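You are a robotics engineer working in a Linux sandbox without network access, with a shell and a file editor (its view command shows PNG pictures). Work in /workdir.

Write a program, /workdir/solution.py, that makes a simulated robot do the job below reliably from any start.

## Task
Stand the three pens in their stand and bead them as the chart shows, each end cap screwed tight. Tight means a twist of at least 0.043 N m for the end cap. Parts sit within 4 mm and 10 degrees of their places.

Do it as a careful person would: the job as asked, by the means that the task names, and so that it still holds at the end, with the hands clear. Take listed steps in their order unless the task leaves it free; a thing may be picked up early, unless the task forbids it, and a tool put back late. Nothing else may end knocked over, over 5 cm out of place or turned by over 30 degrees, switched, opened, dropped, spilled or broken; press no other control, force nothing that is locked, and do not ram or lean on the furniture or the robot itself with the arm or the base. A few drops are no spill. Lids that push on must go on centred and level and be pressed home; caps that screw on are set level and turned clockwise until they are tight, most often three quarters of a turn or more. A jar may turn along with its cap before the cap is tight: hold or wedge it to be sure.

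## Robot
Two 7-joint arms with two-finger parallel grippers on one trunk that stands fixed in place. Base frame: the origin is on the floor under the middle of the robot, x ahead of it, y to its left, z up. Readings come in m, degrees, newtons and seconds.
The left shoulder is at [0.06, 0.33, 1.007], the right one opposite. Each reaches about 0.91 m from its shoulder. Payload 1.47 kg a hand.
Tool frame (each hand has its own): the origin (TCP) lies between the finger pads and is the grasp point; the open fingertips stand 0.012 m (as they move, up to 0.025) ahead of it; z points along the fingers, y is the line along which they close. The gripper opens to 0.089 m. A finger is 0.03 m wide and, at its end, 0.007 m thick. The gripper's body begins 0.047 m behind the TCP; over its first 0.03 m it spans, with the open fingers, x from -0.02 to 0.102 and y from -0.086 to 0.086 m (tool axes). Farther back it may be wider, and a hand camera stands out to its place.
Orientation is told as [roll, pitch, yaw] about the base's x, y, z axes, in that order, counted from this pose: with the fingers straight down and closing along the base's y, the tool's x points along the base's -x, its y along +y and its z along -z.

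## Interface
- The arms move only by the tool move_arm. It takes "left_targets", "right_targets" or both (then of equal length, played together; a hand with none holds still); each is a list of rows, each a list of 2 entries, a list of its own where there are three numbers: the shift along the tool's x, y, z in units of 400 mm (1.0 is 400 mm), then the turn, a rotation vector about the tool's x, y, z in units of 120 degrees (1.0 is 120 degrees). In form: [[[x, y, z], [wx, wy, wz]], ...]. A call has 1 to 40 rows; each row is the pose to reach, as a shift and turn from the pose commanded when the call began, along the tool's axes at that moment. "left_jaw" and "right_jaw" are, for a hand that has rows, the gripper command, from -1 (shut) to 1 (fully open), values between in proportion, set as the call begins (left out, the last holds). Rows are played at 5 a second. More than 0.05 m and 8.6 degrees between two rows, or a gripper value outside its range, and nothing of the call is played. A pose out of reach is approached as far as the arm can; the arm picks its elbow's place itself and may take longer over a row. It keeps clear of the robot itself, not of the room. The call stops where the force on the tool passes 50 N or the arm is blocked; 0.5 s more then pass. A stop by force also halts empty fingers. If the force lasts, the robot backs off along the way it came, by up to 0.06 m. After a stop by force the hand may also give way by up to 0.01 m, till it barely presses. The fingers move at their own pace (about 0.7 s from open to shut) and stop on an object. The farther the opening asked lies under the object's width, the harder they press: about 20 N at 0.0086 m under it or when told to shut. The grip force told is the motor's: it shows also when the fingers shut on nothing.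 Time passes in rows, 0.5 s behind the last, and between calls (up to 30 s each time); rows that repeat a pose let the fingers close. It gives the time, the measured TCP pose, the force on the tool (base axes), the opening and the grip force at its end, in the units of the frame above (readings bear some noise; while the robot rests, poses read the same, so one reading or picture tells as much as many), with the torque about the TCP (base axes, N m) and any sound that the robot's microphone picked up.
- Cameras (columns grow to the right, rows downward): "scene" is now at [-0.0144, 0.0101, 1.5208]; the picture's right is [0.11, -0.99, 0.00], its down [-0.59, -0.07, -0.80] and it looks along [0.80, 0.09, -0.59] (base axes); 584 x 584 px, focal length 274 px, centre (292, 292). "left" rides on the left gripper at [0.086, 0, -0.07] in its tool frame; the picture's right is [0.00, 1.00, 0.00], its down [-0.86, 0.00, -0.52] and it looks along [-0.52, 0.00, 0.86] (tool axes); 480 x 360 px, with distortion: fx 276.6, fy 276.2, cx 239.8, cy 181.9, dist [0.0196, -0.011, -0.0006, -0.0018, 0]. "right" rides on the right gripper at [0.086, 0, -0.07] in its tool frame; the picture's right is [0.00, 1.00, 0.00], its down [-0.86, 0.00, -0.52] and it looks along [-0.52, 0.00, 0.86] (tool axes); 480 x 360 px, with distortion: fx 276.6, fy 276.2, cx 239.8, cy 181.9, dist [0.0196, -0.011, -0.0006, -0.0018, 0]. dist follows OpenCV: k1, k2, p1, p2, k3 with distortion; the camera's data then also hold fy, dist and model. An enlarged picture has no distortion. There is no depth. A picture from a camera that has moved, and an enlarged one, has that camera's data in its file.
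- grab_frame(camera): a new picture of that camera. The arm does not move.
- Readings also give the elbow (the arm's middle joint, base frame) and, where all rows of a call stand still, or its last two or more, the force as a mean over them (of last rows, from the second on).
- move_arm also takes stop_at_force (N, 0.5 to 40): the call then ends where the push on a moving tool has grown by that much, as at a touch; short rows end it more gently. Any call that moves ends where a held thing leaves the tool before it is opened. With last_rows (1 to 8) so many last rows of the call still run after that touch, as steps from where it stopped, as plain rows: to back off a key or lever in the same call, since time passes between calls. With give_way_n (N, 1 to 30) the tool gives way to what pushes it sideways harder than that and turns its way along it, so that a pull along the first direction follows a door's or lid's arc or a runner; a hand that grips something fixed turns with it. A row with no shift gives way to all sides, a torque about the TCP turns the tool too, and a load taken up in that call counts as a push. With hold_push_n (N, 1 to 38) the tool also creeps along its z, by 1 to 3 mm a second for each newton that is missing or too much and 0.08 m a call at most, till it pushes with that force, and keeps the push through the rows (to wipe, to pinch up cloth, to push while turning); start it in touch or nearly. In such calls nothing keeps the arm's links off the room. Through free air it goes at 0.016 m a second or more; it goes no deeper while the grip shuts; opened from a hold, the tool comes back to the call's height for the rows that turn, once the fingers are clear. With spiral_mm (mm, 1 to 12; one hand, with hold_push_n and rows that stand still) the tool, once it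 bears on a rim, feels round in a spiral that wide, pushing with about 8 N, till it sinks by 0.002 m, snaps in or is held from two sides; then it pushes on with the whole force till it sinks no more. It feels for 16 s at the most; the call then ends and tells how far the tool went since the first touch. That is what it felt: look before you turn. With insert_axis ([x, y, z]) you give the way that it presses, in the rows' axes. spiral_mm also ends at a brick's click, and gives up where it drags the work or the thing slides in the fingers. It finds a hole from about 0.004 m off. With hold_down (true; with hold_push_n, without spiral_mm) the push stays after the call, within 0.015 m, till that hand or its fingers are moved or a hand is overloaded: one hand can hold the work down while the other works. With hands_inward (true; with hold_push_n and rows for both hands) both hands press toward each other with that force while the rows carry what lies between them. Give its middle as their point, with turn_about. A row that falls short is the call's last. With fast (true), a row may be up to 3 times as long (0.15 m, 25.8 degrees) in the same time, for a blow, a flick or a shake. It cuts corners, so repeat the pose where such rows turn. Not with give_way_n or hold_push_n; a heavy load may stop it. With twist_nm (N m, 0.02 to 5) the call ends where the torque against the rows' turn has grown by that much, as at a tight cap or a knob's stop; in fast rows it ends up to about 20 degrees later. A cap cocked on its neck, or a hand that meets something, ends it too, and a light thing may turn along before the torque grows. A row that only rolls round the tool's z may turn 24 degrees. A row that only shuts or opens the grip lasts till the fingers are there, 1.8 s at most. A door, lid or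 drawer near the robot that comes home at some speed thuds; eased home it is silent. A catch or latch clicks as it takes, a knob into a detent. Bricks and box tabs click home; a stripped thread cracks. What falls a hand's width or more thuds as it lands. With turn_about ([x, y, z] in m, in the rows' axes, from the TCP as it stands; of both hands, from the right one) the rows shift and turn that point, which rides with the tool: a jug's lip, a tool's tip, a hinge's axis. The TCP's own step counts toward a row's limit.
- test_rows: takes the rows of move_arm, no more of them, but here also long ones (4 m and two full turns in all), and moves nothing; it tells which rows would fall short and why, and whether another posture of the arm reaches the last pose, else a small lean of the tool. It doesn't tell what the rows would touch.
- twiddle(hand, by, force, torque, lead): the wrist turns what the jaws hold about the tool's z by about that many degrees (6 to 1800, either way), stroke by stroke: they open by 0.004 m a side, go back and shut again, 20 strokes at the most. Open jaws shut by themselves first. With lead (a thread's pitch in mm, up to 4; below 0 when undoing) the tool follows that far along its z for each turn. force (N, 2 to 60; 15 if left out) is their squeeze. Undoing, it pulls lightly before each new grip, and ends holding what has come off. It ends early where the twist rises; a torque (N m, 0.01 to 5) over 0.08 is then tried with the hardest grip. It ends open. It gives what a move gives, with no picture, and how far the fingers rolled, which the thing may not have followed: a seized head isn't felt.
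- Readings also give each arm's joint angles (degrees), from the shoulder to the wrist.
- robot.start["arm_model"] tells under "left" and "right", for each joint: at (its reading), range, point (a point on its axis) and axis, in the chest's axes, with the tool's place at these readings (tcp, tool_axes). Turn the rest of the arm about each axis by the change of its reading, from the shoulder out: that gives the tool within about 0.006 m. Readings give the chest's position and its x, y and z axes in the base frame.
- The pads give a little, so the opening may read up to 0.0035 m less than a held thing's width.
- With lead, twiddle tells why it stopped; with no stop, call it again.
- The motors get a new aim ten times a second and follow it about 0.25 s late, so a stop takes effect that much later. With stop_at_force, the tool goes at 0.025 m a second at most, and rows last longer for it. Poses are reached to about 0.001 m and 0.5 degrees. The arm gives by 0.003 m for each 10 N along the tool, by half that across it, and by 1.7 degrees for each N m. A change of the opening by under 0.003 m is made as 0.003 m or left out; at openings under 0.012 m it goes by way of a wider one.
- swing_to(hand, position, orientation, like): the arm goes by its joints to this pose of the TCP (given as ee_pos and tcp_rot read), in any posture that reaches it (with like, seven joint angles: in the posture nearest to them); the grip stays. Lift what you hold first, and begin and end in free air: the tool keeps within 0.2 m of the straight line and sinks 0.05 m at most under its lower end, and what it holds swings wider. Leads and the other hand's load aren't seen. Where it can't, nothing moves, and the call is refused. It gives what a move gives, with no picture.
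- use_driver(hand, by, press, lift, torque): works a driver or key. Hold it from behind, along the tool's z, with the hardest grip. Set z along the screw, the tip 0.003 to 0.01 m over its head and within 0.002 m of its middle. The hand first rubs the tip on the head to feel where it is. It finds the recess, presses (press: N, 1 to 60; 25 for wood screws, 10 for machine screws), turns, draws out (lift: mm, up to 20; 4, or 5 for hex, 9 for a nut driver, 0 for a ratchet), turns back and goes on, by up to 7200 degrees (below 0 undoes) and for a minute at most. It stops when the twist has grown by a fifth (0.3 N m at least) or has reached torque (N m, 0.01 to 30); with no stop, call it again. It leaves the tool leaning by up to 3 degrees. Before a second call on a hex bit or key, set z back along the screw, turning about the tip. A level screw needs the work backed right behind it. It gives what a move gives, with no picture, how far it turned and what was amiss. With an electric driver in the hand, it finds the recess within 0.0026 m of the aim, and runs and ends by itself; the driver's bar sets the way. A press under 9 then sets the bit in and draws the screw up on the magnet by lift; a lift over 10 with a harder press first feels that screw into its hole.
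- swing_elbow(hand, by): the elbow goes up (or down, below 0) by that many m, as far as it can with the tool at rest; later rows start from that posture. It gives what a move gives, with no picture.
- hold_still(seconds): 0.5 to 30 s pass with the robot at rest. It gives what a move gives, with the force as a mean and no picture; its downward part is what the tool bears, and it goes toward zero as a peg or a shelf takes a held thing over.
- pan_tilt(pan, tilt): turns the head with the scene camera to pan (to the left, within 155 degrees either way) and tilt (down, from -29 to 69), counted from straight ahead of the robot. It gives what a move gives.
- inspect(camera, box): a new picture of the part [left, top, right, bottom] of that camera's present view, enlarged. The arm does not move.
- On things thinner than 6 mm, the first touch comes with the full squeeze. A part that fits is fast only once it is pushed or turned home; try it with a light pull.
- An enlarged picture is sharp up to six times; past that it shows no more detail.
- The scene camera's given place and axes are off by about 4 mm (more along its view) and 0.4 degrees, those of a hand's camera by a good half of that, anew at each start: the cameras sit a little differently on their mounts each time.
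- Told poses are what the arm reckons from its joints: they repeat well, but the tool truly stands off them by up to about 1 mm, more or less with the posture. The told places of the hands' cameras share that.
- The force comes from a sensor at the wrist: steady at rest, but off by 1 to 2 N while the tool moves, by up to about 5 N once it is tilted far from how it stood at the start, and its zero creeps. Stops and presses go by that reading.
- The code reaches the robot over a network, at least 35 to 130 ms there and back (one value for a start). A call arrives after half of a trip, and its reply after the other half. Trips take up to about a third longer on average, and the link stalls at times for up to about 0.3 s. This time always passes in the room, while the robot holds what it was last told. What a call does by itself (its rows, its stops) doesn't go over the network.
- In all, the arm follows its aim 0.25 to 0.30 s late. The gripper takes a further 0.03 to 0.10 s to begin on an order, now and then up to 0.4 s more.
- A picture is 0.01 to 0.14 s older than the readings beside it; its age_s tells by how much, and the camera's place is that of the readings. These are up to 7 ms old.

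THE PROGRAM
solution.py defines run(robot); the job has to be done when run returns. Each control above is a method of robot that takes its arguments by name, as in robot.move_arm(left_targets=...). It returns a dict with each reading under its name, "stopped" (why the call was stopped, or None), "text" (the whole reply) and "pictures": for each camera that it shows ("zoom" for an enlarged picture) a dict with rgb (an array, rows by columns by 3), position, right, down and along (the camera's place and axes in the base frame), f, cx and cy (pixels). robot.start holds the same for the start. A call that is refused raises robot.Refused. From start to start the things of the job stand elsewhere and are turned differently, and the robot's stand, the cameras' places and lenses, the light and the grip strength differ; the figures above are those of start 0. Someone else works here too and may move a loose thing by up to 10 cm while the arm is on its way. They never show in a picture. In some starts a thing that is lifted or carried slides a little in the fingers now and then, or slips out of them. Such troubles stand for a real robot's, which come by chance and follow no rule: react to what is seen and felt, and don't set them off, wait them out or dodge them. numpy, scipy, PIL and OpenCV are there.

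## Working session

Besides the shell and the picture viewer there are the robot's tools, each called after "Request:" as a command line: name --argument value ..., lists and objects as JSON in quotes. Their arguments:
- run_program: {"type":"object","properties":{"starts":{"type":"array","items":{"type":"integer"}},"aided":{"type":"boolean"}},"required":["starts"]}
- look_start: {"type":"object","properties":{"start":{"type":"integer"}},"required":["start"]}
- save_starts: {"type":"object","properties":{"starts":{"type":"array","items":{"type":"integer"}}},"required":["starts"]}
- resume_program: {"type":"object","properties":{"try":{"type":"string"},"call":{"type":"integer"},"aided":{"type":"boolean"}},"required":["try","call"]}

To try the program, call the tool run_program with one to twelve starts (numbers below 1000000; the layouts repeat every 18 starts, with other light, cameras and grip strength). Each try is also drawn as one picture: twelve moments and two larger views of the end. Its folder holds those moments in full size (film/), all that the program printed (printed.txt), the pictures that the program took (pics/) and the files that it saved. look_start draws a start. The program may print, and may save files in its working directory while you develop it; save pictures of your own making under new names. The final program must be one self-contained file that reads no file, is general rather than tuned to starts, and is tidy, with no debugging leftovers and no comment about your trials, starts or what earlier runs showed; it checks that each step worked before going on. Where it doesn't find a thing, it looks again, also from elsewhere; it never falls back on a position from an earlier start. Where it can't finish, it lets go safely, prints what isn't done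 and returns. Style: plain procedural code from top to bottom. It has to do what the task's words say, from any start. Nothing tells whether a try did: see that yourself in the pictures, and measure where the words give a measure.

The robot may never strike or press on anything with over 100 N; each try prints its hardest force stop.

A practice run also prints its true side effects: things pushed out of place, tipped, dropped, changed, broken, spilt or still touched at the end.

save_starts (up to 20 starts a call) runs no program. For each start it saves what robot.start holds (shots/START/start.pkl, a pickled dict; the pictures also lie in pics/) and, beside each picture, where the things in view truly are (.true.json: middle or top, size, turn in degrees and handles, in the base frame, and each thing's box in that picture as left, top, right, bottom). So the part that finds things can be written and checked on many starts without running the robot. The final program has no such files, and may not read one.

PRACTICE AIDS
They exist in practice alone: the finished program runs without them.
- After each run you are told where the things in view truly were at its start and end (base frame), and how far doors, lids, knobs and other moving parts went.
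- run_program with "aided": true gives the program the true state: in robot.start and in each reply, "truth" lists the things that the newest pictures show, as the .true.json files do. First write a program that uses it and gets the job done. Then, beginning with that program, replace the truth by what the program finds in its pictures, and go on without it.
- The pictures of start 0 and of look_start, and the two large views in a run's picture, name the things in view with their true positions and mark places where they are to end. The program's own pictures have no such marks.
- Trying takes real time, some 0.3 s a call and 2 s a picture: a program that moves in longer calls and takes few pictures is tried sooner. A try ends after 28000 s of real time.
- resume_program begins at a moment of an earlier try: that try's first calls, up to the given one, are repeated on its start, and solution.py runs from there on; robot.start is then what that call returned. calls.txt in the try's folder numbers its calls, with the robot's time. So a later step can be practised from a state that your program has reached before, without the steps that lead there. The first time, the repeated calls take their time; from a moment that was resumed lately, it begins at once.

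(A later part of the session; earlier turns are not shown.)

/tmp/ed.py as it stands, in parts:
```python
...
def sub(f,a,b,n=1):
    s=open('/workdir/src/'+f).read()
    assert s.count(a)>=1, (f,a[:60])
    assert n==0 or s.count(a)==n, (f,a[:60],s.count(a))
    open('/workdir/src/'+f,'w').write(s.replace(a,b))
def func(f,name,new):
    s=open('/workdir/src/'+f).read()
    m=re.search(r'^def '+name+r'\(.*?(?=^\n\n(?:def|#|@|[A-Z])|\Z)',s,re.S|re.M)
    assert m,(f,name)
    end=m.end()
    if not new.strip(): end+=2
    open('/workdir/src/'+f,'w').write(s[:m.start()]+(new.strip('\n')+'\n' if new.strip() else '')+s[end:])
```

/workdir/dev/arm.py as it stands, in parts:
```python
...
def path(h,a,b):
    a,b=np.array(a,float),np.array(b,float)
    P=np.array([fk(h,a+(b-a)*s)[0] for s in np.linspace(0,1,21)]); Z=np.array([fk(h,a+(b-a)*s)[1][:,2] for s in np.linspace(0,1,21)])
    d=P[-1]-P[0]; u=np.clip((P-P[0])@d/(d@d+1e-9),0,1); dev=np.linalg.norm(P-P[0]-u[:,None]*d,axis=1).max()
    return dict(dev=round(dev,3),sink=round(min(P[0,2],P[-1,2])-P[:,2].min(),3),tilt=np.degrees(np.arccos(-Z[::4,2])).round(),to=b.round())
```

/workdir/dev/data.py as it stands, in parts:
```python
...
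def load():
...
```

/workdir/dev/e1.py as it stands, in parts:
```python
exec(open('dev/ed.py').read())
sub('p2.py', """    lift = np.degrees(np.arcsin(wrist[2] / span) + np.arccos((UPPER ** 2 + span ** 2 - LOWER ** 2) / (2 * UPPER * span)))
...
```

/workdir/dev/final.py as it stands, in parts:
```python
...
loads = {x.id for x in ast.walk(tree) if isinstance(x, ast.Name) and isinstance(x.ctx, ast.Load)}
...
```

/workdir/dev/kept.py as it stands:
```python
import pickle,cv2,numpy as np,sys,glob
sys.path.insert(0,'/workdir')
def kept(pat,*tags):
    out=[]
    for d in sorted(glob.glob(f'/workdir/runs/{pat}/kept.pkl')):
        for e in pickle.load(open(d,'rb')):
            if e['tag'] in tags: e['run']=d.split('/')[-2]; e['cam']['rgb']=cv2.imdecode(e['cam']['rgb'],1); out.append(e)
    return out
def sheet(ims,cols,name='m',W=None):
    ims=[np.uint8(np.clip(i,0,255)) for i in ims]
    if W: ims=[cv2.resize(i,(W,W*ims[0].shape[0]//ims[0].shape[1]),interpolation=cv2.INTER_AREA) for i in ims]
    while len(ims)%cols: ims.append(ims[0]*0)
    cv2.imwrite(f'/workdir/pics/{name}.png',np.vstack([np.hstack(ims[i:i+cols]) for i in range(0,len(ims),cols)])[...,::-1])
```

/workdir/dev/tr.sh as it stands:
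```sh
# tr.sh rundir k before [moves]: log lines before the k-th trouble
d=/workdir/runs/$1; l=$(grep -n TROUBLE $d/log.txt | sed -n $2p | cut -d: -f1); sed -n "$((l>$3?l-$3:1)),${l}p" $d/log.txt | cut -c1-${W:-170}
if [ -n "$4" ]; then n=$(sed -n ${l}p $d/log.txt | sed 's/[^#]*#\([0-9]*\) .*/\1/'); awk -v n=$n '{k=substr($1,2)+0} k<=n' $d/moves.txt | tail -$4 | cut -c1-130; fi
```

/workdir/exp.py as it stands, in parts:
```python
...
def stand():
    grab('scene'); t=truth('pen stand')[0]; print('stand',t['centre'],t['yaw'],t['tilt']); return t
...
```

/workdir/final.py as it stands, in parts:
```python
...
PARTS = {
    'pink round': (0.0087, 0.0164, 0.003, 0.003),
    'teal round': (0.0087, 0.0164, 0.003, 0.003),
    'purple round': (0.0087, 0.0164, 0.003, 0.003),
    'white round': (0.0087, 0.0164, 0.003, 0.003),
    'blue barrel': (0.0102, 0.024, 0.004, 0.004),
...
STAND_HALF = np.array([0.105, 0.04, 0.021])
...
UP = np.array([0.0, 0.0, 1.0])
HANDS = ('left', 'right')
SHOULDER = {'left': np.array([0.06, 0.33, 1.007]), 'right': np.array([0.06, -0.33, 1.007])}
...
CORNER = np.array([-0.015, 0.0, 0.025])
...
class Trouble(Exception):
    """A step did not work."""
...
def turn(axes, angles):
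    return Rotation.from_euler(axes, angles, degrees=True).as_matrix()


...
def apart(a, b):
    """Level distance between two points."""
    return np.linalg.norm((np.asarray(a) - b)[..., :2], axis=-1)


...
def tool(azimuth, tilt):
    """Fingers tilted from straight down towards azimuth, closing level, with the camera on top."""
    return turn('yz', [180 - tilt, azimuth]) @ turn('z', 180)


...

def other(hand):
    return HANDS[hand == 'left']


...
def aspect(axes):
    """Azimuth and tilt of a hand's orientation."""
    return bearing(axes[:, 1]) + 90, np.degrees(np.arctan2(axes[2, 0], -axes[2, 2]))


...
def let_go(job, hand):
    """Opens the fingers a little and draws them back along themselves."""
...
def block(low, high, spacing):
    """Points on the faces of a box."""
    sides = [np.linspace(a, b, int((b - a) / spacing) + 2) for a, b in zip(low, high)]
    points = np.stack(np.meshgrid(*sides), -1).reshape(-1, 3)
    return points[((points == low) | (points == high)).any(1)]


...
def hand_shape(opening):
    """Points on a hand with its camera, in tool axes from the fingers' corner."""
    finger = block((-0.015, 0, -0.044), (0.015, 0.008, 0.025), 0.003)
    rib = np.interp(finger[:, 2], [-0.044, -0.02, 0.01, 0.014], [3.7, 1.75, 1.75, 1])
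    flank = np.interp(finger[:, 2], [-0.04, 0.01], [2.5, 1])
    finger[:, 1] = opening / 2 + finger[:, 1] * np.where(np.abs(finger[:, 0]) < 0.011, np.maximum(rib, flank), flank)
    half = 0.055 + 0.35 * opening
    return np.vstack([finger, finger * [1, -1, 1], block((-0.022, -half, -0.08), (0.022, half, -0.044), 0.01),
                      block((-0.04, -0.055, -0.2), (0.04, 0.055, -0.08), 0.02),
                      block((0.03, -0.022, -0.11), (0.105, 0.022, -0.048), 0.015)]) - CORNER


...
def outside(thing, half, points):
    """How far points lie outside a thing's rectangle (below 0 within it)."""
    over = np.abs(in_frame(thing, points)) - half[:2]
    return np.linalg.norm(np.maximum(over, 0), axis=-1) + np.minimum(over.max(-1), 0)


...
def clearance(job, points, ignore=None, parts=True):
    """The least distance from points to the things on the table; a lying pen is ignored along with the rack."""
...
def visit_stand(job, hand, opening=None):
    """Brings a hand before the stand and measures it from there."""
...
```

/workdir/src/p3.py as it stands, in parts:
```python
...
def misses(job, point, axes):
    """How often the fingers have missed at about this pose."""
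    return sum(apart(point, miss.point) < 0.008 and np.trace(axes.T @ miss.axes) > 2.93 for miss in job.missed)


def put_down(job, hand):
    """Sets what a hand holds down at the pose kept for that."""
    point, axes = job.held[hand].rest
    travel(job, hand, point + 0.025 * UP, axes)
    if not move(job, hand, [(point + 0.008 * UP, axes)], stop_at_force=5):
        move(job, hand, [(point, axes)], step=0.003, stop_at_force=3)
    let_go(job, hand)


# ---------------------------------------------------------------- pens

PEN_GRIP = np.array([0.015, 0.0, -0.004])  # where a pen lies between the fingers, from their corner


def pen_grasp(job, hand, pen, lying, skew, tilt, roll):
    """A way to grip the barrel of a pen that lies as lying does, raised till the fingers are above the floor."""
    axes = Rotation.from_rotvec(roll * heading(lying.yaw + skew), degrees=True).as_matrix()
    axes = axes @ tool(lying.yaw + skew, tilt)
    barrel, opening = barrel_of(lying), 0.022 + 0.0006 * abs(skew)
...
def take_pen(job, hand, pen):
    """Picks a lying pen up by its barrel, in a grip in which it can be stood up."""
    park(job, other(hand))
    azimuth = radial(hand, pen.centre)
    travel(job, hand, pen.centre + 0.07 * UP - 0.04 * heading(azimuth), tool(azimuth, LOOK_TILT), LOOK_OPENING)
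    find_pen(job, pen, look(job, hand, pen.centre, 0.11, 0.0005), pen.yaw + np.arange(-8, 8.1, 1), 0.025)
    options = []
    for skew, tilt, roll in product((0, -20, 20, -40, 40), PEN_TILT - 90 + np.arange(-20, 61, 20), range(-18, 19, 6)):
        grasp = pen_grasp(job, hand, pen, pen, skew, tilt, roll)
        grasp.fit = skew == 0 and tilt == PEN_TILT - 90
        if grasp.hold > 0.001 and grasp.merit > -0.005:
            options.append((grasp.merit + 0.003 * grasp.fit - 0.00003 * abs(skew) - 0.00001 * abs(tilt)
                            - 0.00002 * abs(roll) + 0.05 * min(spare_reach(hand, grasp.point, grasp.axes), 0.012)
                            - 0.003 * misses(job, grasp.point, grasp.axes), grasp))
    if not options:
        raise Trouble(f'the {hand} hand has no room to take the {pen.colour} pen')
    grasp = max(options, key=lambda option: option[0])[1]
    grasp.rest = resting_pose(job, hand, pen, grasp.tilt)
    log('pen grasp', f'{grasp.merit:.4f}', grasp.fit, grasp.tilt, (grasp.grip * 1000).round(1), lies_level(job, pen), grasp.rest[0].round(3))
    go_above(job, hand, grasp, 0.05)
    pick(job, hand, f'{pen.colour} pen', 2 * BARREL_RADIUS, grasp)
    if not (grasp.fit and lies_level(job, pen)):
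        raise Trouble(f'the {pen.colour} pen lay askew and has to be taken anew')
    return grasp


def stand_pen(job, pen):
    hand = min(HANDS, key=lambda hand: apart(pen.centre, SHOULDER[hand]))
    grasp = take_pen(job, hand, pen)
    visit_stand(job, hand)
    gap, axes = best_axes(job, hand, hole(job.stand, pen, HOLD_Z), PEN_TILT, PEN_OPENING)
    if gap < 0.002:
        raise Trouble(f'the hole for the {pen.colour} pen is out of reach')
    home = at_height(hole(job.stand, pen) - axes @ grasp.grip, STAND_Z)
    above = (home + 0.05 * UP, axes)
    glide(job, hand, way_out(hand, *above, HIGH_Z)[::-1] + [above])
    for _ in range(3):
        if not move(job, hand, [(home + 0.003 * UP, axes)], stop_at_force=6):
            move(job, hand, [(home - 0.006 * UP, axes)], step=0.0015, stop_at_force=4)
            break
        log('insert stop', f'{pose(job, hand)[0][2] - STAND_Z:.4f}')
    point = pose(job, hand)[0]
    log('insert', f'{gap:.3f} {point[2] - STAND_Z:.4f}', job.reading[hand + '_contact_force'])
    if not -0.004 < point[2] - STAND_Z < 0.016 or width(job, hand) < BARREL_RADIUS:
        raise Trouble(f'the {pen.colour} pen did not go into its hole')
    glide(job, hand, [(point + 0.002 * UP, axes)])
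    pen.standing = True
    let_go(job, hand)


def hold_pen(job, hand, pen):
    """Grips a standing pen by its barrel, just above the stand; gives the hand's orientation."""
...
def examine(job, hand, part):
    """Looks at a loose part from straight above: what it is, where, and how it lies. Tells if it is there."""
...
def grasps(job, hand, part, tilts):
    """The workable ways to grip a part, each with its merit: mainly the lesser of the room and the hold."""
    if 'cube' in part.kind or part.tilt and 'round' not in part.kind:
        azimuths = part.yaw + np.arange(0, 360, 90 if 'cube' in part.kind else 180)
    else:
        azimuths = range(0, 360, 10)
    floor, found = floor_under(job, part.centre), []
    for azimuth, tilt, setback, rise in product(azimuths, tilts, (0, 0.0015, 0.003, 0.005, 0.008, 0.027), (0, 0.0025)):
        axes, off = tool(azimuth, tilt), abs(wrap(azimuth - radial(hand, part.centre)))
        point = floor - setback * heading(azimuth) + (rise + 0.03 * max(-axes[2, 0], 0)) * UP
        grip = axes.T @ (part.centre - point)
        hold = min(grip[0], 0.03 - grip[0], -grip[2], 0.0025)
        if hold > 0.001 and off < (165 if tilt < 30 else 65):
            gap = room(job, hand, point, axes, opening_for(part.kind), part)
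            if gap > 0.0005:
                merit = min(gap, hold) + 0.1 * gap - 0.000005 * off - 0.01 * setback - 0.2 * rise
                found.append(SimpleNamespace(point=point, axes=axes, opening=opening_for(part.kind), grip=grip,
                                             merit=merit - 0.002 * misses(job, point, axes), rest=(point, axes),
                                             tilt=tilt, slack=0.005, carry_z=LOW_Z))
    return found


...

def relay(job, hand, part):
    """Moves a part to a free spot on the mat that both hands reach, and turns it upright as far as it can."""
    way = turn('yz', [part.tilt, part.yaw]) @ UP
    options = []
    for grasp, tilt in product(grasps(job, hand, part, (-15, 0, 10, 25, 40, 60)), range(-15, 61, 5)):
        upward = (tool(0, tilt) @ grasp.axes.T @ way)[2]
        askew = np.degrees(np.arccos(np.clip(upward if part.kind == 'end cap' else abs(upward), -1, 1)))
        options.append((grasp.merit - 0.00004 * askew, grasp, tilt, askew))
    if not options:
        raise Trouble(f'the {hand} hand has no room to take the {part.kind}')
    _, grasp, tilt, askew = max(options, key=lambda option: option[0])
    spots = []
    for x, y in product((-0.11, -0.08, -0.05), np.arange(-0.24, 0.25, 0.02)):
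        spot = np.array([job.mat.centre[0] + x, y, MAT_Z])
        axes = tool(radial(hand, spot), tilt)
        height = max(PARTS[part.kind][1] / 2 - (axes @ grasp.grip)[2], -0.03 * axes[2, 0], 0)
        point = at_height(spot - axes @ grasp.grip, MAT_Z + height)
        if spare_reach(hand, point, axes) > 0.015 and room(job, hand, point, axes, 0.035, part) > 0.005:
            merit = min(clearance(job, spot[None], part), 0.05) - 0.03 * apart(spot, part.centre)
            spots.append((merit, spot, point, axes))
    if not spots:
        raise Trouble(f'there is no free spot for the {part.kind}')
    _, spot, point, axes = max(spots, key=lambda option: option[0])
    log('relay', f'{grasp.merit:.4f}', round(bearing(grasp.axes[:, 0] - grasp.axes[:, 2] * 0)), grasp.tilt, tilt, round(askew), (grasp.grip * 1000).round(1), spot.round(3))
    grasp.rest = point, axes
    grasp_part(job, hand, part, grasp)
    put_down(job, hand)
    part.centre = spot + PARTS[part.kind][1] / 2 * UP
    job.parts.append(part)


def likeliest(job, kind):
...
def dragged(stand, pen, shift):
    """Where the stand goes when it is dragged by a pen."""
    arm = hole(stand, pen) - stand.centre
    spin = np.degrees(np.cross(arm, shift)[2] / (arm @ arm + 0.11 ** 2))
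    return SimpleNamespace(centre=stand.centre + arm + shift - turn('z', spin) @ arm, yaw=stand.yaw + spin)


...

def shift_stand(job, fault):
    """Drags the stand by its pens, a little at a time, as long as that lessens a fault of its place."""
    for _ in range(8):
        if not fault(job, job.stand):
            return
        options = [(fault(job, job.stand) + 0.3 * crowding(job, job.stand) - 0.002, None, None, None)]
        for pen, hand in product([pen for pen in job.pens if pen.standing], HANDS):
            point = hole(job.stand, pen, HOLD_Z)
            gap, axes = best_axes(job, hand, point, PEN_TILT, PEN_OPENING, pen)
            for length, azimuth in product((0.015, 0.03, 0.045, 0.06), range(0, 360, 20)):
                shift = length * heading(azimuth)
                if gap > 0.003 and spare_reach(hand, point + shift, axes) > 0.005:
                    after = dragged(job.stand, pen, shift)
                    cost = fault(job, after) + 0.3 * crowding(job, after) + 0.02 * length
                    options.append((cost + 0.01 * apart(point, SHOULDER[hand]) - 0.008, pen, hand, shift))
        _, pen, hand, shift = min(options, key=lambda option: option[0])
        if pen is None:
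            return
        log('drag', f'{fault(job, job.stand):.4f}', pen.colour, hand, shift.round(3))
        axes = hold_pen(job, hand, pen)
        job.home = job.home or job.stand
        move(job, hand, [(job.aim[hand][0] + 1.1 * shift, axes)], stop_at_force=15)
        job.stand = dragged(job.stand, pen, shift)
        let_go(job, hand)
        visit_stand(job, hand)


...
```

```bash
cd /workdir; python3 - <<'EOF'
import cv2,glob
exec(open('dev/kept.py').read())
fs=sorted(glob.glob('runs/043_start117/**/look*.png',recursive=True)); print(fs)
ims=[cv2.imread(f)[...,::-1] for f in fs]
ims=[cv2.resize(i,(i.shape[1]*520//i.shape[0],520)) for i in ims]
import numpy as np
cv2.imwrite('pics/m.png',np.hstack(ims)[...,::-1])
EOF
```

```text
['runs/043_start117/look0.png', 'runs/043_start117/look1.png']
```

View /workdir/pics/m.png

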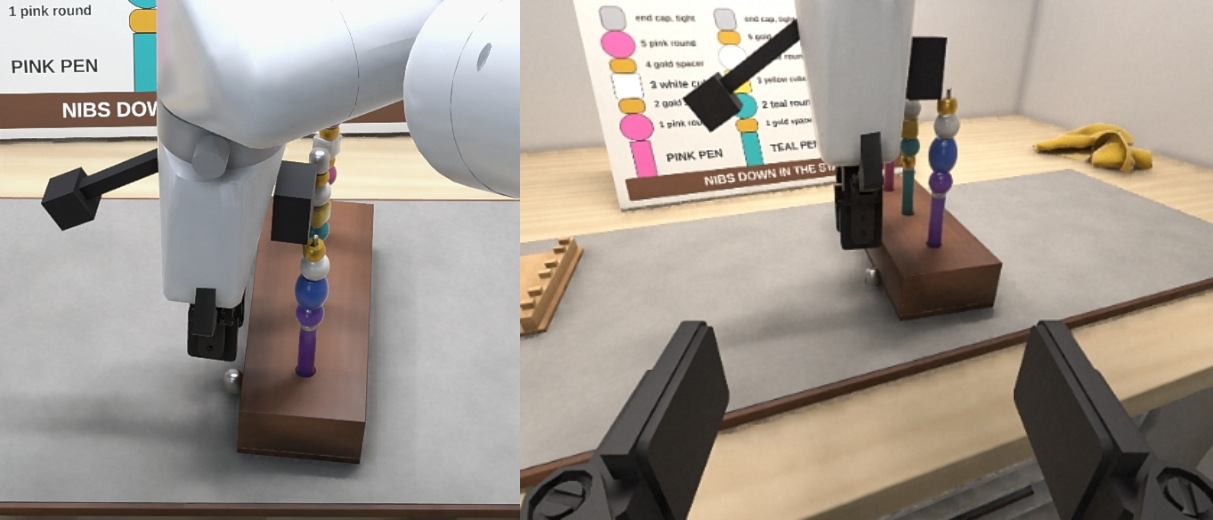

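```bash
cd /workdir; ls runs/043_start117/pics | tail -6; grep -n "drag\|parts" runs/042_start117/log.txt | head -6 | cut -c1-700; for a in "042_start100 1" "042_start100 2" "042_start106 1" "042_start112 1"; do echo == $a; sh dev/tr.sh $a 5 4; done
```

```text
991_zoom.json
991_zoom.png
996_left.json
996_left.png
16:31 #48 parts gold spacer [ 750. -221.  755.] 0.72; gold spacer [ 808. -226.  755.] 0.72; gold spacer [ 750. -272.  755.] 0.71; gold spacer [ 622. -180.  755.] 0.69; yellow cube [ 670. -377.  758.] 0.60; purple round [ 673. -329.  759.] 0.59; teal round [668. 142. 759.] 0.59; gold spacer [573. 181. 755.] 0.58; pink round [582. 363. 749.] 0.58; blue barrel [ 622. -328.  763.] 0.56; pink round [ 770. -335.  759.] 0.55; end cap [623.  -4. 758.] 0.54; end cap [ 637. -149.  758.] 0.52; end cap [669. -52. 758.] 0.51; white round [ 623. -269.  759.] 0.48; white round [555. 310. 749.] 0.45; white cube [ 620. -377.  758.] 0.44; white cube [ 821. -613.  748.] 0.37; yellow cube [ 836. -535.  748.] 0.
22:88 #70 drag 0.0968 teal right [-0.056  0.021  0.   ]
26:122 #93 drag 0.0160 teal right [-0.03  0.    0.  ]
214:1386 #937 parts white cube [ 820. -610.  748.] 0.47; end cap [665. -41. 758.] 0.46; white cube [ 792. -598.  748.] 0.45; yellow cube [ 836. -535.  748.] 0.34; yellow cube [ 838. -554.  748.] 0.32; white cube [ 793. -570.  748.] 0.30; white cube [836. -59. 758.] 0.30; white cube [841. 307. 758.] 0.30; white cube [ 835. -436.  758.] 0.27; white cube [ 834. -158.  758.] 0.25;
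219:1422 #962 parts white cube [ 795. -601.  748.] 0.47; end cap [665. -41. 758.] 0.46; white cube [ 821. -612.  748.] 0.46; yellow cube [ 836. -535.  748.] 0.34; white cube [836. -59. 758.] 0.29; white cube [841. 306. 758.] 0.29; yellow cube [ 841. -555.  748.] 0.29; white cube [ 835. -436.  758.] 0.28; white cube [ 795. -572.  748.] 0.28; white cube [ 834. -158.  758.] 0.25;
224:1460 #987 parts end cap [665. -41. 758.] 0.47; white cube [ 822. -611.  748.] 0.46; white cube [ 795. -600.  748.] 0.45; yellow cube [ 836. -535.  748.] 0.34; white cube [ 795. -572.  748.] 0.30; white cube [841. 307. 758.] 0.29; white cube [836. -59. 758.] 0.29; yellow cube [ 842. -555.  748.] 0.29; white cube [ 835. -436.  758.] 0.27; white cube [ 834. -158.  758.] 0.26;
== 042_start100 1
194 #128 rim [0.  2.8 0. ] [ True False]
194 #129 examine left pink round [pink round [623.6 441.6] y0.0 t0 s0.71 c0.90] [-4.2 -3.2] 0.08
194 #129 bore 0.80 (70, 24)
194 #129 relay 0.0027 20 -15 55 4 [26.5  0.  -5.5] [0.664 0.24  0.75 ]
207 #134 pick pink round 0.0000 [0.4 1.  5.2]
207 #134 TROUBLE the fingers missed the pink round
#130 199 move_ left [0.62  0.443 0.888] q[-11  14   0 141  -1 -22   1] e[0.18 0.35 1.28] F[-0.2, -0.2, -0.1] w0.05
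#131 200 swing left [0.59  0.43  0.888] q[-10  10  -1 147   0 -24   0] e[0.16 0.35 1.29] F[-0.2, 0.0, -0.3] w0.05
#132 203 move_ left [0.618 0.439 0.821] q[-11  40  -1  83   3  72   7] e[0.28 0.38 1.2 ] F[-0.3, 0.1, 0.1] w0.028
#134 207 move_ left [0.618 0.441 0.776] q[-11  44  -1  84   3  67   6] e[0.3  0.38 1.18] F[0.1, 1.5, 0.3] w0.0275
== 042_start100 2
1348 #877 lower white round 0.0311 0.0310 [-0.1 -0. ] False [0.0, 0.5, 0.9]
1352 #882 top white round [ [772.3 -35.7] y0.0 t0 s0.73 c1.00]
1366 #891 examine right gold spacer [gold spacer [ 732.  -102.6] y0.0 t0 s0.86 c0.43] [ 2.5 -2. ] 0.44
1366 #891 grasp 0.0021 -19 [ 3.5  0.  -2.8]
1371 #893 pick gold spacer 0.0000 [ 0.4 -0.5 21.7]
1371 #893 TROUBLE the fingers missed the gold spacer
#888 1362 swing right [ 0.722 -0.104  0.888] q[ 19  32  -1 111  -2 -10   2] e[ 0.25 -0.26  1.23] F[-0.1, 0.1, 0.2] w0.032
#889 1365 move_ right [ 0.722 -0.104  0.828] q[ 19  40  -1 110  -2 -17   2] e[ 0.28 -0.26  1.2 ] F[0.2, -0.2, 0.1] w0.05
#892 1369 move_ right [ 0.722 -0.103  0.828] q[ 53  49 -31 108  30 -17   9] e[ 0.23 -0.15  1.17] F[0.2, -0.4, 0.4] w0.0232
#893 1371 move_ right [ 0.722 -0.103  0.799] q[ 51  52 -28 106  29 -20  10] e[ 0.24 -0.14  1.15] F[0.2, -0.1, -0.1] w0.0232
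== 042_start106 1
408 #279 lower pink round 0.0221 0.0222 [0.4 0.5] False [0.0, 0.0, -0.1]
412 #284 top pink round [ [800.  101.7] y0.0 t0 s0.66 c0.91]
418 #290 examine left white round [end cap [621.3 -10.1] y0.0 t0 s0.62 c1.00] [ 4.  -1.7] 0.30
418 #290 grasp 0.0035 1 [ 4.5  0.  -5.4]
425 #293 pick end cap 0.0000 [0.4 0.5 0.4]
425 #293 TROUBLE the fingers missed the end cap
#287 417 move_ left [ 0.61  -0.004  0.828] q[ 31  33   0 124   0 -24   0] e[0.23 0.23 1.22] F[0.1, 0.1, 0.2] w0.0499
#291 421 move_ left [ 0.617 -0.008  0.829] q[ 34  32  -2 119   2 -11   0] e[0.23 0.22 1.23] F[0.2, 0.0, -0.2] w0.0232
#292 424 move_ left [ 0.618 -0.007  0.779] q[ 33  39  -1 117   2 -16   0] e[0.25 0.21 1.2 ] F[0.0, -0.3, -0.4] w0.0232
#293 425 move_ left [ 0.618 -0.007  0.779] q[ 33  39  -1 117   2 -16   0] e[0.25 0.21 1.2 ] F[-0.1, -0.1, -0.1] w0.0
== 042_start112 1
439 #318 cap left -57.89888596830478 7.101114031695218
451 #327 under [ [813.8  90.7] y0.0 t0 s0.67 c0.92]
451 #327 tip pink 5 [ 4.1  3.3 -2. ] 0.55 off 0.1
451 #328 held 0.62 [0.5 0.6]
457 #331 lower end cap 0.0064 0.0038 [-0.2 -0.1] False [-0.4, 0.0, 1.7]
630 #427 TROUBLE the left hand did not get to its place (None)
#424 626 move_ left [0.809 0.09  0.936] q[ 36  47 -24  73  -7  27  37] e[0.27 0.2  1.17] F[-0.8, 0.0, -0.3] w0.0224
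#425 627 move_ left [0.81  0.091 0.935] q[ 36  47 -23  73  -6  28  37] e[0.27 0.2  1.17] F[-1.4, -1.6, -0.2] w0.0128
#426 628 move_ left [0.812 0.095 0.937] q[23 43 -7 78 -3 19 11] e[0.28 0.24 1.19] F[-0.5, 0.5, -0.5] w0.0
#427 630 move_ left [0.808 0.087 0.934] q[ 36  47 -23  73  -6  28  37] e[0.27 0.2  1.17] F[-0.5, 0.0, -0.1] w0.0228
```

```bash
cd /workdir; grep -n -A16 "TROUBLE" runs/042_start112/log.txt | cut -c1-420; awk '{k=substr($1,2)+0} k>=331 && k<=427' runs/042_start112/moves.txt | cut -c1-125 | awk 'NR<8 || NR>78'; ls -t runs/043_start117/pics | head -5
```

```text
92:630 #427 TROUBLE the left hand did not get to its place (None)
93-650 #447 parts gold spacer [ 634. -129.  755.] 0.67; gold spacer [632. -81. 755.] 0.65; white round [616. 180. 759.] 0.64; purple round [ 683. -241.  759.] 0.60; yellow cube [ 682. -292.  758.] 0.59; blue barrel [ 632. -242.  763.] 0.58; white round [ 818. -162.  759.] 0.58; teal round [627. 402. 759.] 0.53; gold spacer [575. 405. 745.] 0.52; end cap [665. -56. 758.] 0.51; end cap [661.  77. 758.] 0.49; white cube
94-658 #451 stand right [ [810.7  24.4] y90.5 t0 s0.59 c1.00]
95-668 #456 hold right 0.0050 0.0108 29 None
96-668 #456 cap left -57.78346245025776 7.216537549742242
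97-678 #465 under [ [809.2  89.7] y0.0 t0 s0.59 c0.91]
98-710 #490 screwed 1506 ['|', 4, 7, 5, 1, 1, 2, 2, 1] 23.6
99-716 #495 top end cap [ [805.6  89.1] y0.0 t0 s0.57 c0.90]
100-734 #506 examine right gold spacer [gold spacer [ 633.6 -132.2] y0.0 t0 s0.87 c0.94] [-0.5 -2.8] 0.70
101-734 #506 grasp 0.0035 1 [ 3.5  0.  -2.8]
102-740 #509 pick gold spacer 0.0132 [ 0.6 -0.6  0.8]
103-747 #515 stand right [ [810.1  23.7] y90.5 t0 s0.58 c1.00]
104-753 #521 tip teal 0 [ 0.1 -0.2 -1.5] 0.61 off 0.2
105-753 #522 held 0.67 [-0.5 -0.1]
106-760 #525 lower gold spacer 0.0435 0.0442 [ 0.5 -0.3] False [0.2, 1.0, 0.2]
107-764 #530 top gold spacer [ [811.   23.4] y0.0 t0 s0.67 c0.53]
108-776 #539 rim [ 0.  -0.7  0. ] [ True False]
#331 457 move_ left [0.81  0.095 0.936] q[ -3  53  26  62  13  42 -57] e[0.32 0.32 1.15] F[-0.4, 0.0, 1.7] w0.0128
#332 460 move_ left [0.81  0.09  0.936] q[ 40  49 -30  72   2  28  32] e[0.27 0.19 1.17] F[-0.4, 0.2, -0.5] w0.0232
#333 461 move_ left [0.81  0.09  0.936] q[ 40  49 -30  73   2  27  32] e[0.27 0.19 1.17] F[0.1, -1.2, 1.3] w0.0128
#334 463 move_ left [0.81  0.094 0.936] q[ -4  53  29  62  11  41 -57] e[0.32 0.33 1.15] F[-0.9, -2.6, 1.2] w0.0128
#335 466 move_ left [0.81  0.091 0.935] q[ 41  49 -31  73   4  27  31] e[0.27 0.19 1.17] F[-0.3, 0.1, -0.4] w0.0228
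#336 467 move_ left [0.809 0.09  0.935] q[ 41  49 -31  73   4  27  31] e[0.27 0.19 1.17] F[-0.1, -1.5, -0.5] w0.0128
#337 469 move_ left [0.811 0.094 0.935] q[ -4  53  28  62  13  41 -58] e[0.32 0.32 1.15] F[-1.5, -3.0, -0.4] w0.0128
#409 609 move_ right [0.797 0.081 0.82 ] q[ 29  75   0  62  -1 -27   1] e[ 0.32 -0.19  1.03] F[-0.9, 0.9, 0.3] w0.0108
#410 610 move_ left [0.81  0.089 0.936] q[ 36  47 -23  73  -8  27  38] e[0.27 0.2  1.17] F[-0.7, -2.7, -0.2] w0.0128
#411 611 move_ left [0.81  0.09  0.936] q[ 30  45 -16  76  -6  23  26] e[0.28 0.22 1.18] F[0.7, -0.8, -0.3] w0.0128
#412 612 move_ left [0.809 0.09  0.935] q[ 36  47 -23  73  -7  28  37] e[0.27 0.2  1.17] F[-0.2, 0.1, -0.1] w0.0224
#413 614 move_ left [0.81  0.09  0.935] q[ 36  47 -23  73  -7  28  37] e[0.27 0.2  1.17] F[-1.3, -1.8, 0.1] w0.0128
#414 614 move_ left [0.81  0.091 0.936] q[ 31  45 -17  76  -6  23  27] e[0.28 0.22 1.18] F[0.3, -1.6, -0.3] w0.0128
#415 616 move_ left [0.809 0.09  0.935] q[ 36  47 -23  73  -7  27  37] e[0.27 0.2  1.17] F[-0.4, 0.1, -0.2] w0.0224
#416 617 move_ left [0.809 0.091 0.935] q[ 36  47 -23  73  -7  27  37] e[0.27 0.2  1.17] F[-0.4, 0.3, 0.0] w0.0128
#417 618 move_ left [0.81  0.091 0.935] q[ 35  47 -22  74  -7  26  36] e[0.27 0.2  1.17] F[0.0, -0.6, 0.0] w0.0128
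#418 619 move_ left [0.809 0.09  0.935] q[ 36  47 -24  73  -7  28  37] e[0.27 0.2  1.17] F[-0.2, -0.1, -0.1] w0.0224
#419 620 move_ left [0.809 0.09  0.935] q[ 36  47 -23  73  -7  27  37] e[0.27 0.2  1.17] F[-0.1, 0.0, -0.1] w0.0128
#420 621 move_ left [0.81  0.091 0.936] q[ 35  46 -22  74  -7  26  35] e[0.27 0.21 1.17] F[0.3, -0.7, -0.3] w0.0128
#421 622 move_ left [0.81  0.09  0.935] q[ 36  47 -23  73  -7  27  37] e[0.27 0.2  1.17] F[-0.4, 0.0, -0.3] w0.0224
#422 624 move_ left [0.81  0.091 0.935] q[ 36  47 -24  73  -7  27  37] e[0.27 0.2  1.17] F[-0.1, -0.3, 0.0] w0.0128
#423 624 move_ left [0.81  0.09  0.935] q[ 34  46 -21  74  -6  26  33] e[0.27 0.21 1.17] F[-1.5, -1.7, 0.8] w0.0128
#424 626 move_ left [0.809 0.09  0.936] q[ 36  47 -24  73  -7  27  37] e[0.27 0.2  1.17] F[-0.8, 0.0, -0.3] w0.0224
#425 627 move_ left [0.81  0.091 0.935] q[ 36  47 -23  73  -6  28  37] e[0.27 0.2  1.17] F[-1.4, -1.6, -0.2] w0.0128
#426 628 move_ left [0.812 0.095 0.937] q[23 43 -7 78 -3 19 11] e[0.28 0.24 1.19] F[-0.5, 0.5, -0.5] w0.0
#427 630 move_ left [0.808 0.087 0.934] q[ 36  47 -23  73  -6  28  37] e[0.27 0.2  1.17] F[-0.5, 0.0, -0.1] w0.0228
991_zoom.json
991_zoom.png
996_left.json
996_left.png
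```

```bash
cd /workdir; ls runs/043_start117/pics | sort -n | tail -8; ls runs/043_start117/pics | wc -l; f=$(ls runs/043_start117/pics/*_left.json | sort | tail -1); cat $f; python3 - <<'EOF'
import cv2
for k in (0,1):
    im=cv2.imread(f'runs/043_start117/look{k}.png'); print(im.shape)
im=cv2.imread('runs/043_start117/look1.png')[0:200,100:340]
cv2.imwrite('pics/m.png',cv2.resize(im,None,fx=4,fy=4,interpolation=cv2.INTER_CUBIC))
EOF
```

```text
991_zoom.json
991_zoom.png
996_left.json
996_left.png
4
{"position": [0.3894, 0.0636, 0.9507], "right": [-0.3434, -0.9392, -0.0007], "down": [-0.4831, 0.1772, -0.8575], "along": [0.8054, -0.2941, -0.5146], "f": 276.6, "cx": 239.8, "cy": 181.9, "fy": 276.2, "dist": [0.0196, -0.011, -0.0006, -0.0018, 0], "model": "radial", "age_s": 0.124}(584, 584, 3)
(360, 480, 3)
```

View /workdir/pics/m.png

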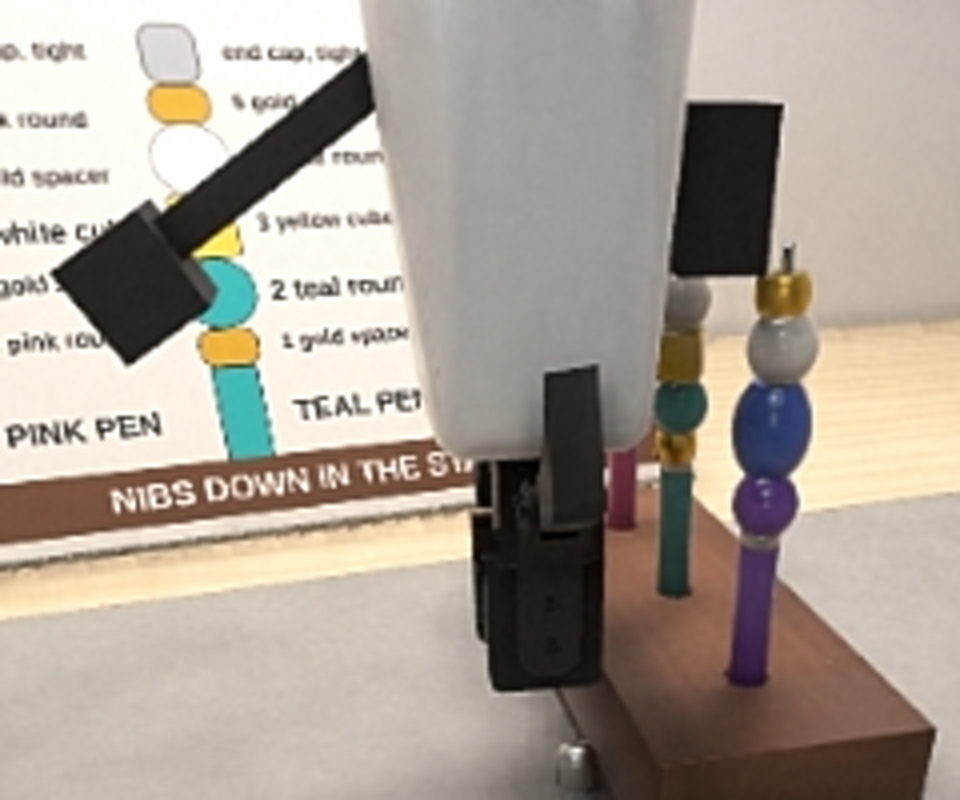

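```bash
cd /workdir; python3 - <<'EOF'
import json,numpy as np,solution as S
tcp=np.array([0.6655,-0.03,0.822]); A=S.tool(80,0)
def bp(cam,u,v,y):
    d=np.array(cam['along'])+np.array(cam['right'])*(u-cam['cx'])/cam['f']+np.array(cam['down'])*(v-cam['cy'])/cam['f']
    o=A.T@(np.array(cam['position'])-tcp); d=A.T@d
    return ((o+d*(y-o[1])/d[1])*1000).round()
c=json.load(open('runs/043_start117/pics/996_left.json')); print(A.T@(np.array(c['position'])-tcp))
for n,y,pts in (('box',0.016,[(690,103),(783,104),(768,275),(672,275)]),('body',0.035,[(445,455),(640,450),(365,0),(697,0)]),('cam',0.015,[(50,272),(128,365),(220,300),(152,200)]),('finger',0.019,[(492,690),(597,685)])):
    s=np.sign((A.T@(np.array(c['position'])-tcp))[1])
    print(n,[bp(c,100+u/4,v/4,s*y).tolist() for u,v in pts])
c=json.load(open('runs/043_start117/pics/991_zoom.json')); k=584/520
print(A.T@(np.array(c['position'])-tcp))
for n,pts in (('box near bottom',[(272,240),(304,243)]),('box near top',[(277,192),(309,193)]),('box far top',[(280,162),(311,162)])):
    for y in (0.012,0.016,0.02,-0.012,-0.016,-0.02): print(n,y,[bp(c,u*k,v*k,y).tolist() for u,v in pts])
EOF
```

```text
[ 0.04423374 -0.28815889 -0.1287    ]
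box [[-34.0, -16.0, -121.0], [-55.0, -16.0, -121.0], [-55.0, -16.0, -85.0], [-31.0, -16.0, -86.0]]
body [[26.0, -35.0, -51.0], [-20.0, -35.0, -50.0], [37.0, -35.0, -139.0], [-29.0, -35.0, -139.0]]
cam [[108.0, -15.0, -90.0], [96.0, -15.0, -70.0], [73.0, -15.0, -83.0], [84.0, -15.0, -104.0]]
finger [[16.0, -19.0, 21.0], [-14.0, -19.0, 22.0]]
[-0.08959578 -0.68088604 -0.6848    ]
box near bottom 0.012 [[-30.0, 12.0, -51.0], [-50.0, 12.0, -52.0]]
box near bottom 0.016 [[-30.0, 16.0, -48.0], [-50.0, 16.0, -48.0]]
box near bottom 0.02 [[-30.0, 20.0, -44.0], [-50.0, 20.0, -45.0]]
box near bottom -0.012 [[-32.0, -12.0, -73.0], [-51.0, -12.0, -74.0]]
box near bottom -0.016 [[-33.0, -16.0, -77.0], [-52.0, -16.0, -78.0]]
box near bottom -0.02 [[-33.0, -20.0, -81.0], [-52.0, -20.0, -81.0]]
box near top 0.012 [[-31.0, 12.0, -90.0], [-51.0, 12.0, -93.0]]
box near top 0.016 [[-31.0, 16.0, -87.0], [-50.0, 16.0, -89.0]]
box near top 0.02 [[-31.0, 20.0, -84.0], [-50.0, 20.0, -86.0]]
box near top -0.012 [[-33.0, -12.0, -111.0], [-52.0, -12.0, -113.0]]
box near top -0.016 [[-34.0, -16.0, -114.0], [-52.0, -16.0, -116.0]]
box near top -0.02 [[-34.0, -20.0, -118.0], [-52.0, -20.0, -120.0]]
box far top 0.012 [[-32.0, 12.0, -114.0], [-50.0, 12.0, -116.0]]
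box far top 0.016 [[-32.0, 16.0, -110.0], [-50.0, 16.0, -113.0]]
box far top 0.02 [[-31.0, 20.0, -107.0], [-50.0, 20.0, -110.0]]
box far top -0.012 [[-34.0, -12.0, -134.0], [-52.0, -12.0, -136.0]]
box far top -0.016 [[-34.0, -16.0, -137.0], [-52.0, -16.0, -139.0]]
box far top -0.02 [[-35.0, -20.0, -140.0], [-52.0, -20.0, -143.0]]
```

```bash
cd /workdir; cat > dev/e2.py <<'EOF'
exec(open('dev/ed.py').read())
sub('p2.py', """    return np.vstack([finger, finger * [1, -1, 1], block((-0.022, -half, -0.08), (0.022, half, -0.044), 0.01),
                      block((-0.04, -0.055, -0.2), (0.04, 0.055, -0.08), 0.02),
                      block((0.03, -0.022, -0.11), (0.105, 0.022, -0.048), 0.015)]) - CORNER
""", """    palm = block((-0.022, -half, -0.08), (0.026, half, -0.044), 0.01)
    body = block((-0.04, -0.055, -0.2), (0.04, 0.055, -0.08), 0.02)
    camera = block((0.03, -0.022, -0.11), (0.108, 0.022, -0.048), 0.015)
    box_under_body = block((-0.056, -0.022, -0.122), (-0.04, 0.022, -0.08), 0.012)
    return np.vstack([finger, finger * [1, -1, 1], palm, body, camera, box_under_body]) - CORNER
""")
sub('p3.py', '''    """Moves a part to a free spot on the mat that both hands reach, and turns it upright as far as it can."""
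''', '''    """Moves a part to a free spot that both hands reach, as upright as may be; tells if there was room to take it."""
''')
sub('p3.py', "(-15, 0, 10, 25, 40, 60)), range(-15, 61, 5)):", "(-15, -8, 0, 10, 25, 40, 60)), range(-15, 61, 5)):")
sub('p3.py', """    if not options:
        raise Trouble(f'the {hand} hand has no room to take the {part.kind}')
""", """    if not options:
        return False
""")
sub('p3.py', """            merit = min(clearance(job, spot[None], part), 0.05) - 0.03 * apart(spot, part.centre)
            spots.append((merit, spot, point, axes))
""", """            free = min(clearance(job, spot[None], part), outside(job.stand, STAND_HALF, spot) / 3, 0.05)
            spots.append((free - 0.03 * apart(spot, part.centre), spot, point, axes))
""")
sub('p3.py', """    part.centre = spot + PARTS[part.kind][1] / 2 * UP
    job.parts.append(part)
""", """    part.centre = spot + PARTS[part.kind][1] / 2 * UP
    job.parts.append(part)
    return True
""")
sub('p3.py', """            relay(job, hand, part)
            relays += 1
""", """            if not relay(job, hand, part):
                free_part(job, part)
            relays += 1
""")
sub('p3.py', """        axes = hold_pen(job, hand, pen)
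        job.home""", """        make_way(job, dragged(job.stand, pen, shift))
        axes = hold_pen(job, hand, pen)
        job.home""")
sub('p3.py', '''def shift_stand(job, fault):
''', '''def move_aside(job, part):
    """Moves a part to a free spot, with the nearer hand if that has room; tells if the part is out of the way."""
    return any(not examine(job, hand, part) or relay(job, hand, part) for hand in by_nearness(part.centre))


def make_way(job, stand):
    """Moves aside the loose parts that a stand would come too near."""
    for part in job.parts[:]:
        if outside(stand, STAND_HALF, part.centre) < min(outside(job.stand, STAND_HALF, part.centre), 0.03):
            move_aside(job, part)


def shift_stand(job, fault):
''')
sub('p3.py', '''        let_go(job, hand)
        visit_stand(job, hand)

''', '''        let_go(job, hand)
        visit_stand(job, hand)


def free_part(job, part):
    """Drags the stand off a part that lies too near it to be taken, moves the part aside and brings the stand back."""
    shift_stand(job, lambda job, stand: max(0.03 - outside(stand, STAND_HALF, part.centre), 0))
    if not move_aside(job, part):
        raise Trouble(f'there is no room to take the {part.kind}')
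    shift_stand(job, out_of_reach)

''')
sub('p2.py', '''def other(hand):
''', '''def by_nearness(point):
    return sorted(HANDS, key=lambda hand: apart(point, SHOULDER[hand]))


def other(hand):
''')
sub('p3.py', "hand = min(HANDS, key=lambda hand: apart(pen.centre, SHOULDER[hand]))", "hand = by_nearness(pen.centre)[0]", 2)
EOF
python3 dev/e2.py; python3 dev/final.py; sh build.sh
cat > dev/feas.py <<'EOF'
import pickle,sys,numpy as np,time
from types import SimpleNamespace as NS
sys.path.insert(0,'/workdir')
import solution as S
def load(run,call):
    s=pickle.load(open(f'/workdir/runs/{run}/states.pkl','rb')); return NS(**pickle.loads(s[min(k for k in s if k>=call)]))
if __name__=='__main__':
    job=load('042_start117',919); job.missed=[]
    part=[p for p in job.parts if p.kind=='end cap' and p.checked][0]
    for hand in S.HANDS:
        g=S.grasps(job,hand,part,(-15,-8,0,10,25,40,60)); print(hand,[(round(x.merit,4),x.tilt,round(S.aspect(x.axes)[0])) for x in g])
    job=load('042_start95',900); job.parts=[]; print(job.stand)
    for kind in ('end cap','white round'):
      for gap in (0.001,0.005,0.01,0.015,0.02,0.03):
        row=[]
        for y in (-0.1,-0.06,-0.03,0,0.03,0.06,0.1):
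            r,h=S.PARTS[kind][:2]
            c=job.stand.centre+S.turn('z',job.stand.yaw)@[y,0.04+r+gap,0]; c[2]=0.75+h/2
            part=NS(kind=kind,centre=c,tilt=0,yaw=0,checked=True)
            row.append('/'.join(str(len(S.grasps(job,hand,part,(-8,0,10,25,40,60)))) for hand in S.HANDS))
        print(kind,gap,row,c)
EOF
time python3 dev/feas.py
```

```text
unused top: set()
unused attrs: set()
1403 lines
left [(np.float64(0.0009), -8, 80), (np.float64(0.0016), -8, 80), (np.float64(0.0007), -8, 90), (np.float64(0.0004), -8, 90)]
right [(np.float64(0.0012), -8, 80), (np.float64(0.0019), -8, 80), (np.float64(0.001), -8, 90), (np.float64(0.0007), -8, 90)]
namespace(centre=array([0.8049, 0.0344, 0.792 ]), yaw=np.float64(91.0))
end cap 0.001 ['0/13', '0/5', '0/0', '6/0', '6/0', '6/0', '29/0'] [0.75576198 0.13355753 0.757     ]
end cap 0.005 ['0/25', '0/10', '2/0', '12/0', '13/0', '13/0', '52/0'] [0.75176259 0.13348772 0.757     ]
end cap 0.01 ['9/49', '3/21', '13/8', '23/3', '28/3', '39/3', '95/3'] [0.74676335 0.13340045 0.757     ]
end cap 0.015 ['23/89', '19/50', '37/31', '54/17', '61/17', '118/16', '156/13'] [0.74176411 0.13331319 0.757     ]
end cap 0.02 ['72/217', '65/108', '85/88', '110/58', '156/57', '203/54', '330/49'] [0.73676487 0.13322593 0.757     ]
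end cap 0.03 ['178/626', '216/313', '248/230', '347/201', '507/140', '559/133', '865/111'] [0.7267664  0.13305141 0.757     ]
white round 0.001 ['0/30', '0/10', '1/0', '13/0', '13/0', '13/0', '58/0'] [0.75346233 0.13351738 0.7582    ]
white round 0.005 ['13/50', '1/16', '7/2', '20/1', '23/1', '27/1', '89/1'] [0.74946294 0.13344758 0.7582    ]
white round 0.01 ['31/92', '14/40', '26/22', '42/13', '51/13', '71/13', '138/12'] [0.7444637  0.13336031 0.7582    ]
white round 0.015 ['61/162', '50/93', '74/73', '95/46', '113/46', '167/40', '225/34'] [0.73946446 0.13327305 0.7582    ]
white round 0.02 ['133/330', '127/183', '150/150', '194/118', '257/107', '298/100', '443/87'] [0.73446522 0.13318579 0.7582    ]
white round 0.03 ['231/753', '286/403', '329/307', '444/264', '624/193', '737/193', '997/159'] [0.72446675 0.13301127 0.7582    ]
real	0m51.067s
user	0m51.178s
sys	0m0.064s
```

```bash
cd /workdir; cat > dev/e3.py <<'EOF'
exec(open('dev/ed.py').read())
func('p3.py', 'move_aside', '''
def move_aside(job, part):
    """Moves a part to a free spot, if it is there; tells whether it is out of the way."""
    hand = by_nearness(part.centre)[0]
    return not examine(job, hand, part) or relay(job, hand, part)
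''')
func('p3.py', 'free_part', '''
def free_part(job, part):
    """Moves a hemmed-in part aside; where it lies too near the stand for that, drags the stand off it meanwhile."""
    if not move_aside(job, part):
        shift_stand(job, lambda job, stand: max(0.03 - outside(stand, STAND_HALF, part.centre), 0))
        if not move_aside(job, part):
            raise Trouble(f'there is no room to take the {part.kind}')
        shift_stand(job, out_of_reach)
''')
sub('p3.py', "        if hold > 0.001 and off < (165 if tilt < 30 else 65):\n", "        if hold > 0.001 and off < (165 if tilt < 30 else 65) and misses(job, point, axes) < 2:\n")
EOF
python3 dev/e3.py; python3 dev/final.py; sh build.sh - runs/042_start117 913; grep -n "" runs/042_start95/log.txt | tail -22 | cut -c1-150
```

```text
unused top: set()
unused attrs: set()
1405 lines
178:1220 #821 top white round [ [805.4 -31.8] y0.0 t0 s0.70 c1.00]
179:1230 #828 examine left gold spacer [gold spacer [647.7 322.1] y0.0 t0 s0.86 c0.94] [0.  0.2] 0.72
180:1230 #828 grasp 0.0035 1 [ 3.5  0.  -2.8]
181:1235 #831 pick gold spacer 0.0137 [-0.4 -0.4  0.9]
182:1243 #837 stand left [ [804.9  34.4] y91.0 t0 s0.56 c1.00]
183:1249 #843 under [ [805.4 -31.8] y0.0 t0 s0.67 c1.00]
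184:1249 #843 tip purple 3 [-1. -1. -1.] 0.49 off 0.5
185:1249 #844 held 0.71 [-1.1 -0.2]
186:1254 #847 lower gold spacer 0.0147 0.0141 [-0.1 -0.2] False [0.5, -0.9, 0.5]
187:1259 #852 top gold spacer [ [806.  -31.2] y0.0 t0 s0.77 c0.95]
188:1272 #861 examine right white round [end cap [605.  101.6] y0.0 t0 s0.51 c1.00] [2.  1.5] 0.25
189:1272 #861 grasp 0.0035 2 [ 4.5  0.  -5.4]
190:1278 #864 pick end cap 0.0129 [-0.6  0.2  0.3]
191:1292 #873 stand left [ [804.9  34.4] y91.0 t0 s0.56 c1.00]
192:1301 #878 hold left 0.0050 0.0106 -26 None
193:1301 #878 cap right -5.6326693510194055 61.8673306489806
194:1312 #887 under [ [805.1 -30.9] y0.0 t0 s0.82 c0.92]
195:1312 #887 tip purple 4 [-0.8 -0.6 -1.5] 0.61 off 0.3
196:1312 #888 held 0.64 [0.3 0.1]
197:1319 #891 lower end cap 0.0064 0.0039 [-0.1  0.1] False [-0.9, -0.1, 3.6]
198:1497 #984 screwed 1555 [67, 67, 67, 68, 67, 68, 67, 67, 68, 68, 67, 68, 67, 67, 67, 68, 68, 67, 67, 68, 67, 27, '|', 15, 16, 'h', 13, 14, 2, 17, '
199:1503 #989 top end cap [ [803.3 -30.3] y0.0 t0 s0.67 c0.97]
```

Request:
resume_program --try "042_start117" --call 913

```text
start 117: the program ran to its end; ended at 1490 s after 110 calls; force stops 0; side effects: none; picture: runs/044_start117/film.png
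truly, at the start (base frame, m): pen stand middle [0.803, -0.124, 0.771], turned 173.0 degrees; pink pen middle [0.753, 0.212, 0.771], turned 0.0 degrees; pink round bead middle [0.772, -0.34, 0.758], turned -91.0 degrees; gold spacer bead middle [0.568, 0.181, 0.754], turned -127.0 degrees; white cube bead middle [0.621, -0.383, 0.757], turned -90.0 degrees; gold spacer bead middle [0.623, -0.183, 0.754], turned -130.0 degrees; pink round bead middle [0.576, 0.363, 0.748], turned 72.0 degrees; teal pen middle [0.797, 0.212, 0.771], turned 0.0 degrees; gold spacer bead middle [0.75, -0.224, 0.754], turned -40.0 degrees; teal round bead middle [0.664, 0.142, 0.758], turned -153.0 degrees; yellow cube bead middle [0.673, -0.383, 0.757], turned -90.0 degrees; white round bead middle [0.621, -0.273, 0.758], turned -59.0 degrees; gold spacer bead middle [0.75, -0.276, 0.754], turned 35.0 degrees; purple pen middle [0.709, 0.212, 0.771], turned 0.0 degrees; purple round bead middle [0.673, -0.333, 0.758], turned -90.0 degrees; blue barrel bead middle [0.621, -0.333, 0.762], turned -90.0 degrees
truly, at the end (base frame, m): pen stand middle [0.707, -0.095, 0.771], turned 173.0 degrees; pink pen middle [0.774, -0.104, 0.833], turned -74.0 degrees; pink round bead middle [0.777, -0.105, 0.895], turned -39.0 degrees; gold spacer bead middle [0.641, -0.085, 0.899], turned -143.0 degrees; white cube bead middle [0.776, -0.105, 0.871], turned -37.0 degrees; gold spacer bead middle [0.709, -0.092, 0.899], turned -126.0 degrees; pink round bead middle [0.775, -0.104, 0.846], turned -43.0 degrees; teal pen middle [0.708, -0.094, 0.833], turned -52.0 degrees; gold spacer bead middle [0.776, -0.104, 0.859], turned 22.0 degrees; teal round bead middle [0.708, -0.094, 0.855], turned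 165.0 degrees; yellow cube bead middle [0.709, -0.093, 0.871], turned -36.0 degrees; white round bead middle [0.709, -0.092, 0.887], turned -17.0 degrees; gold spacer bead middle [0.709, -0.093, 0.842], turned 94.0 degrees; purple pen middle [0.642, -0.087, 0.833], turned -33.0 degrees; purple round bead middle [0.641, -0.086, 0.846], turned -67.0 degrees; blue barrel bead middle [0.641, -0.086, 0.866], turned -67.0 degrees
At 1374 s: the right hand did not get to its place (None)
At 1401 s: the right hand did not get to its place (None)
At 1429 s: the right hand did not get to its place (None)
At 1456 s: the right hand did not get to its place (None)
At 1482 s: the right hand did not get to its place (None)
Not done for the purple pen: screw its end cap tight
Not done: put the stand back in its place
done -0.3301 [(6, True), (6, True), (4, False)]
```

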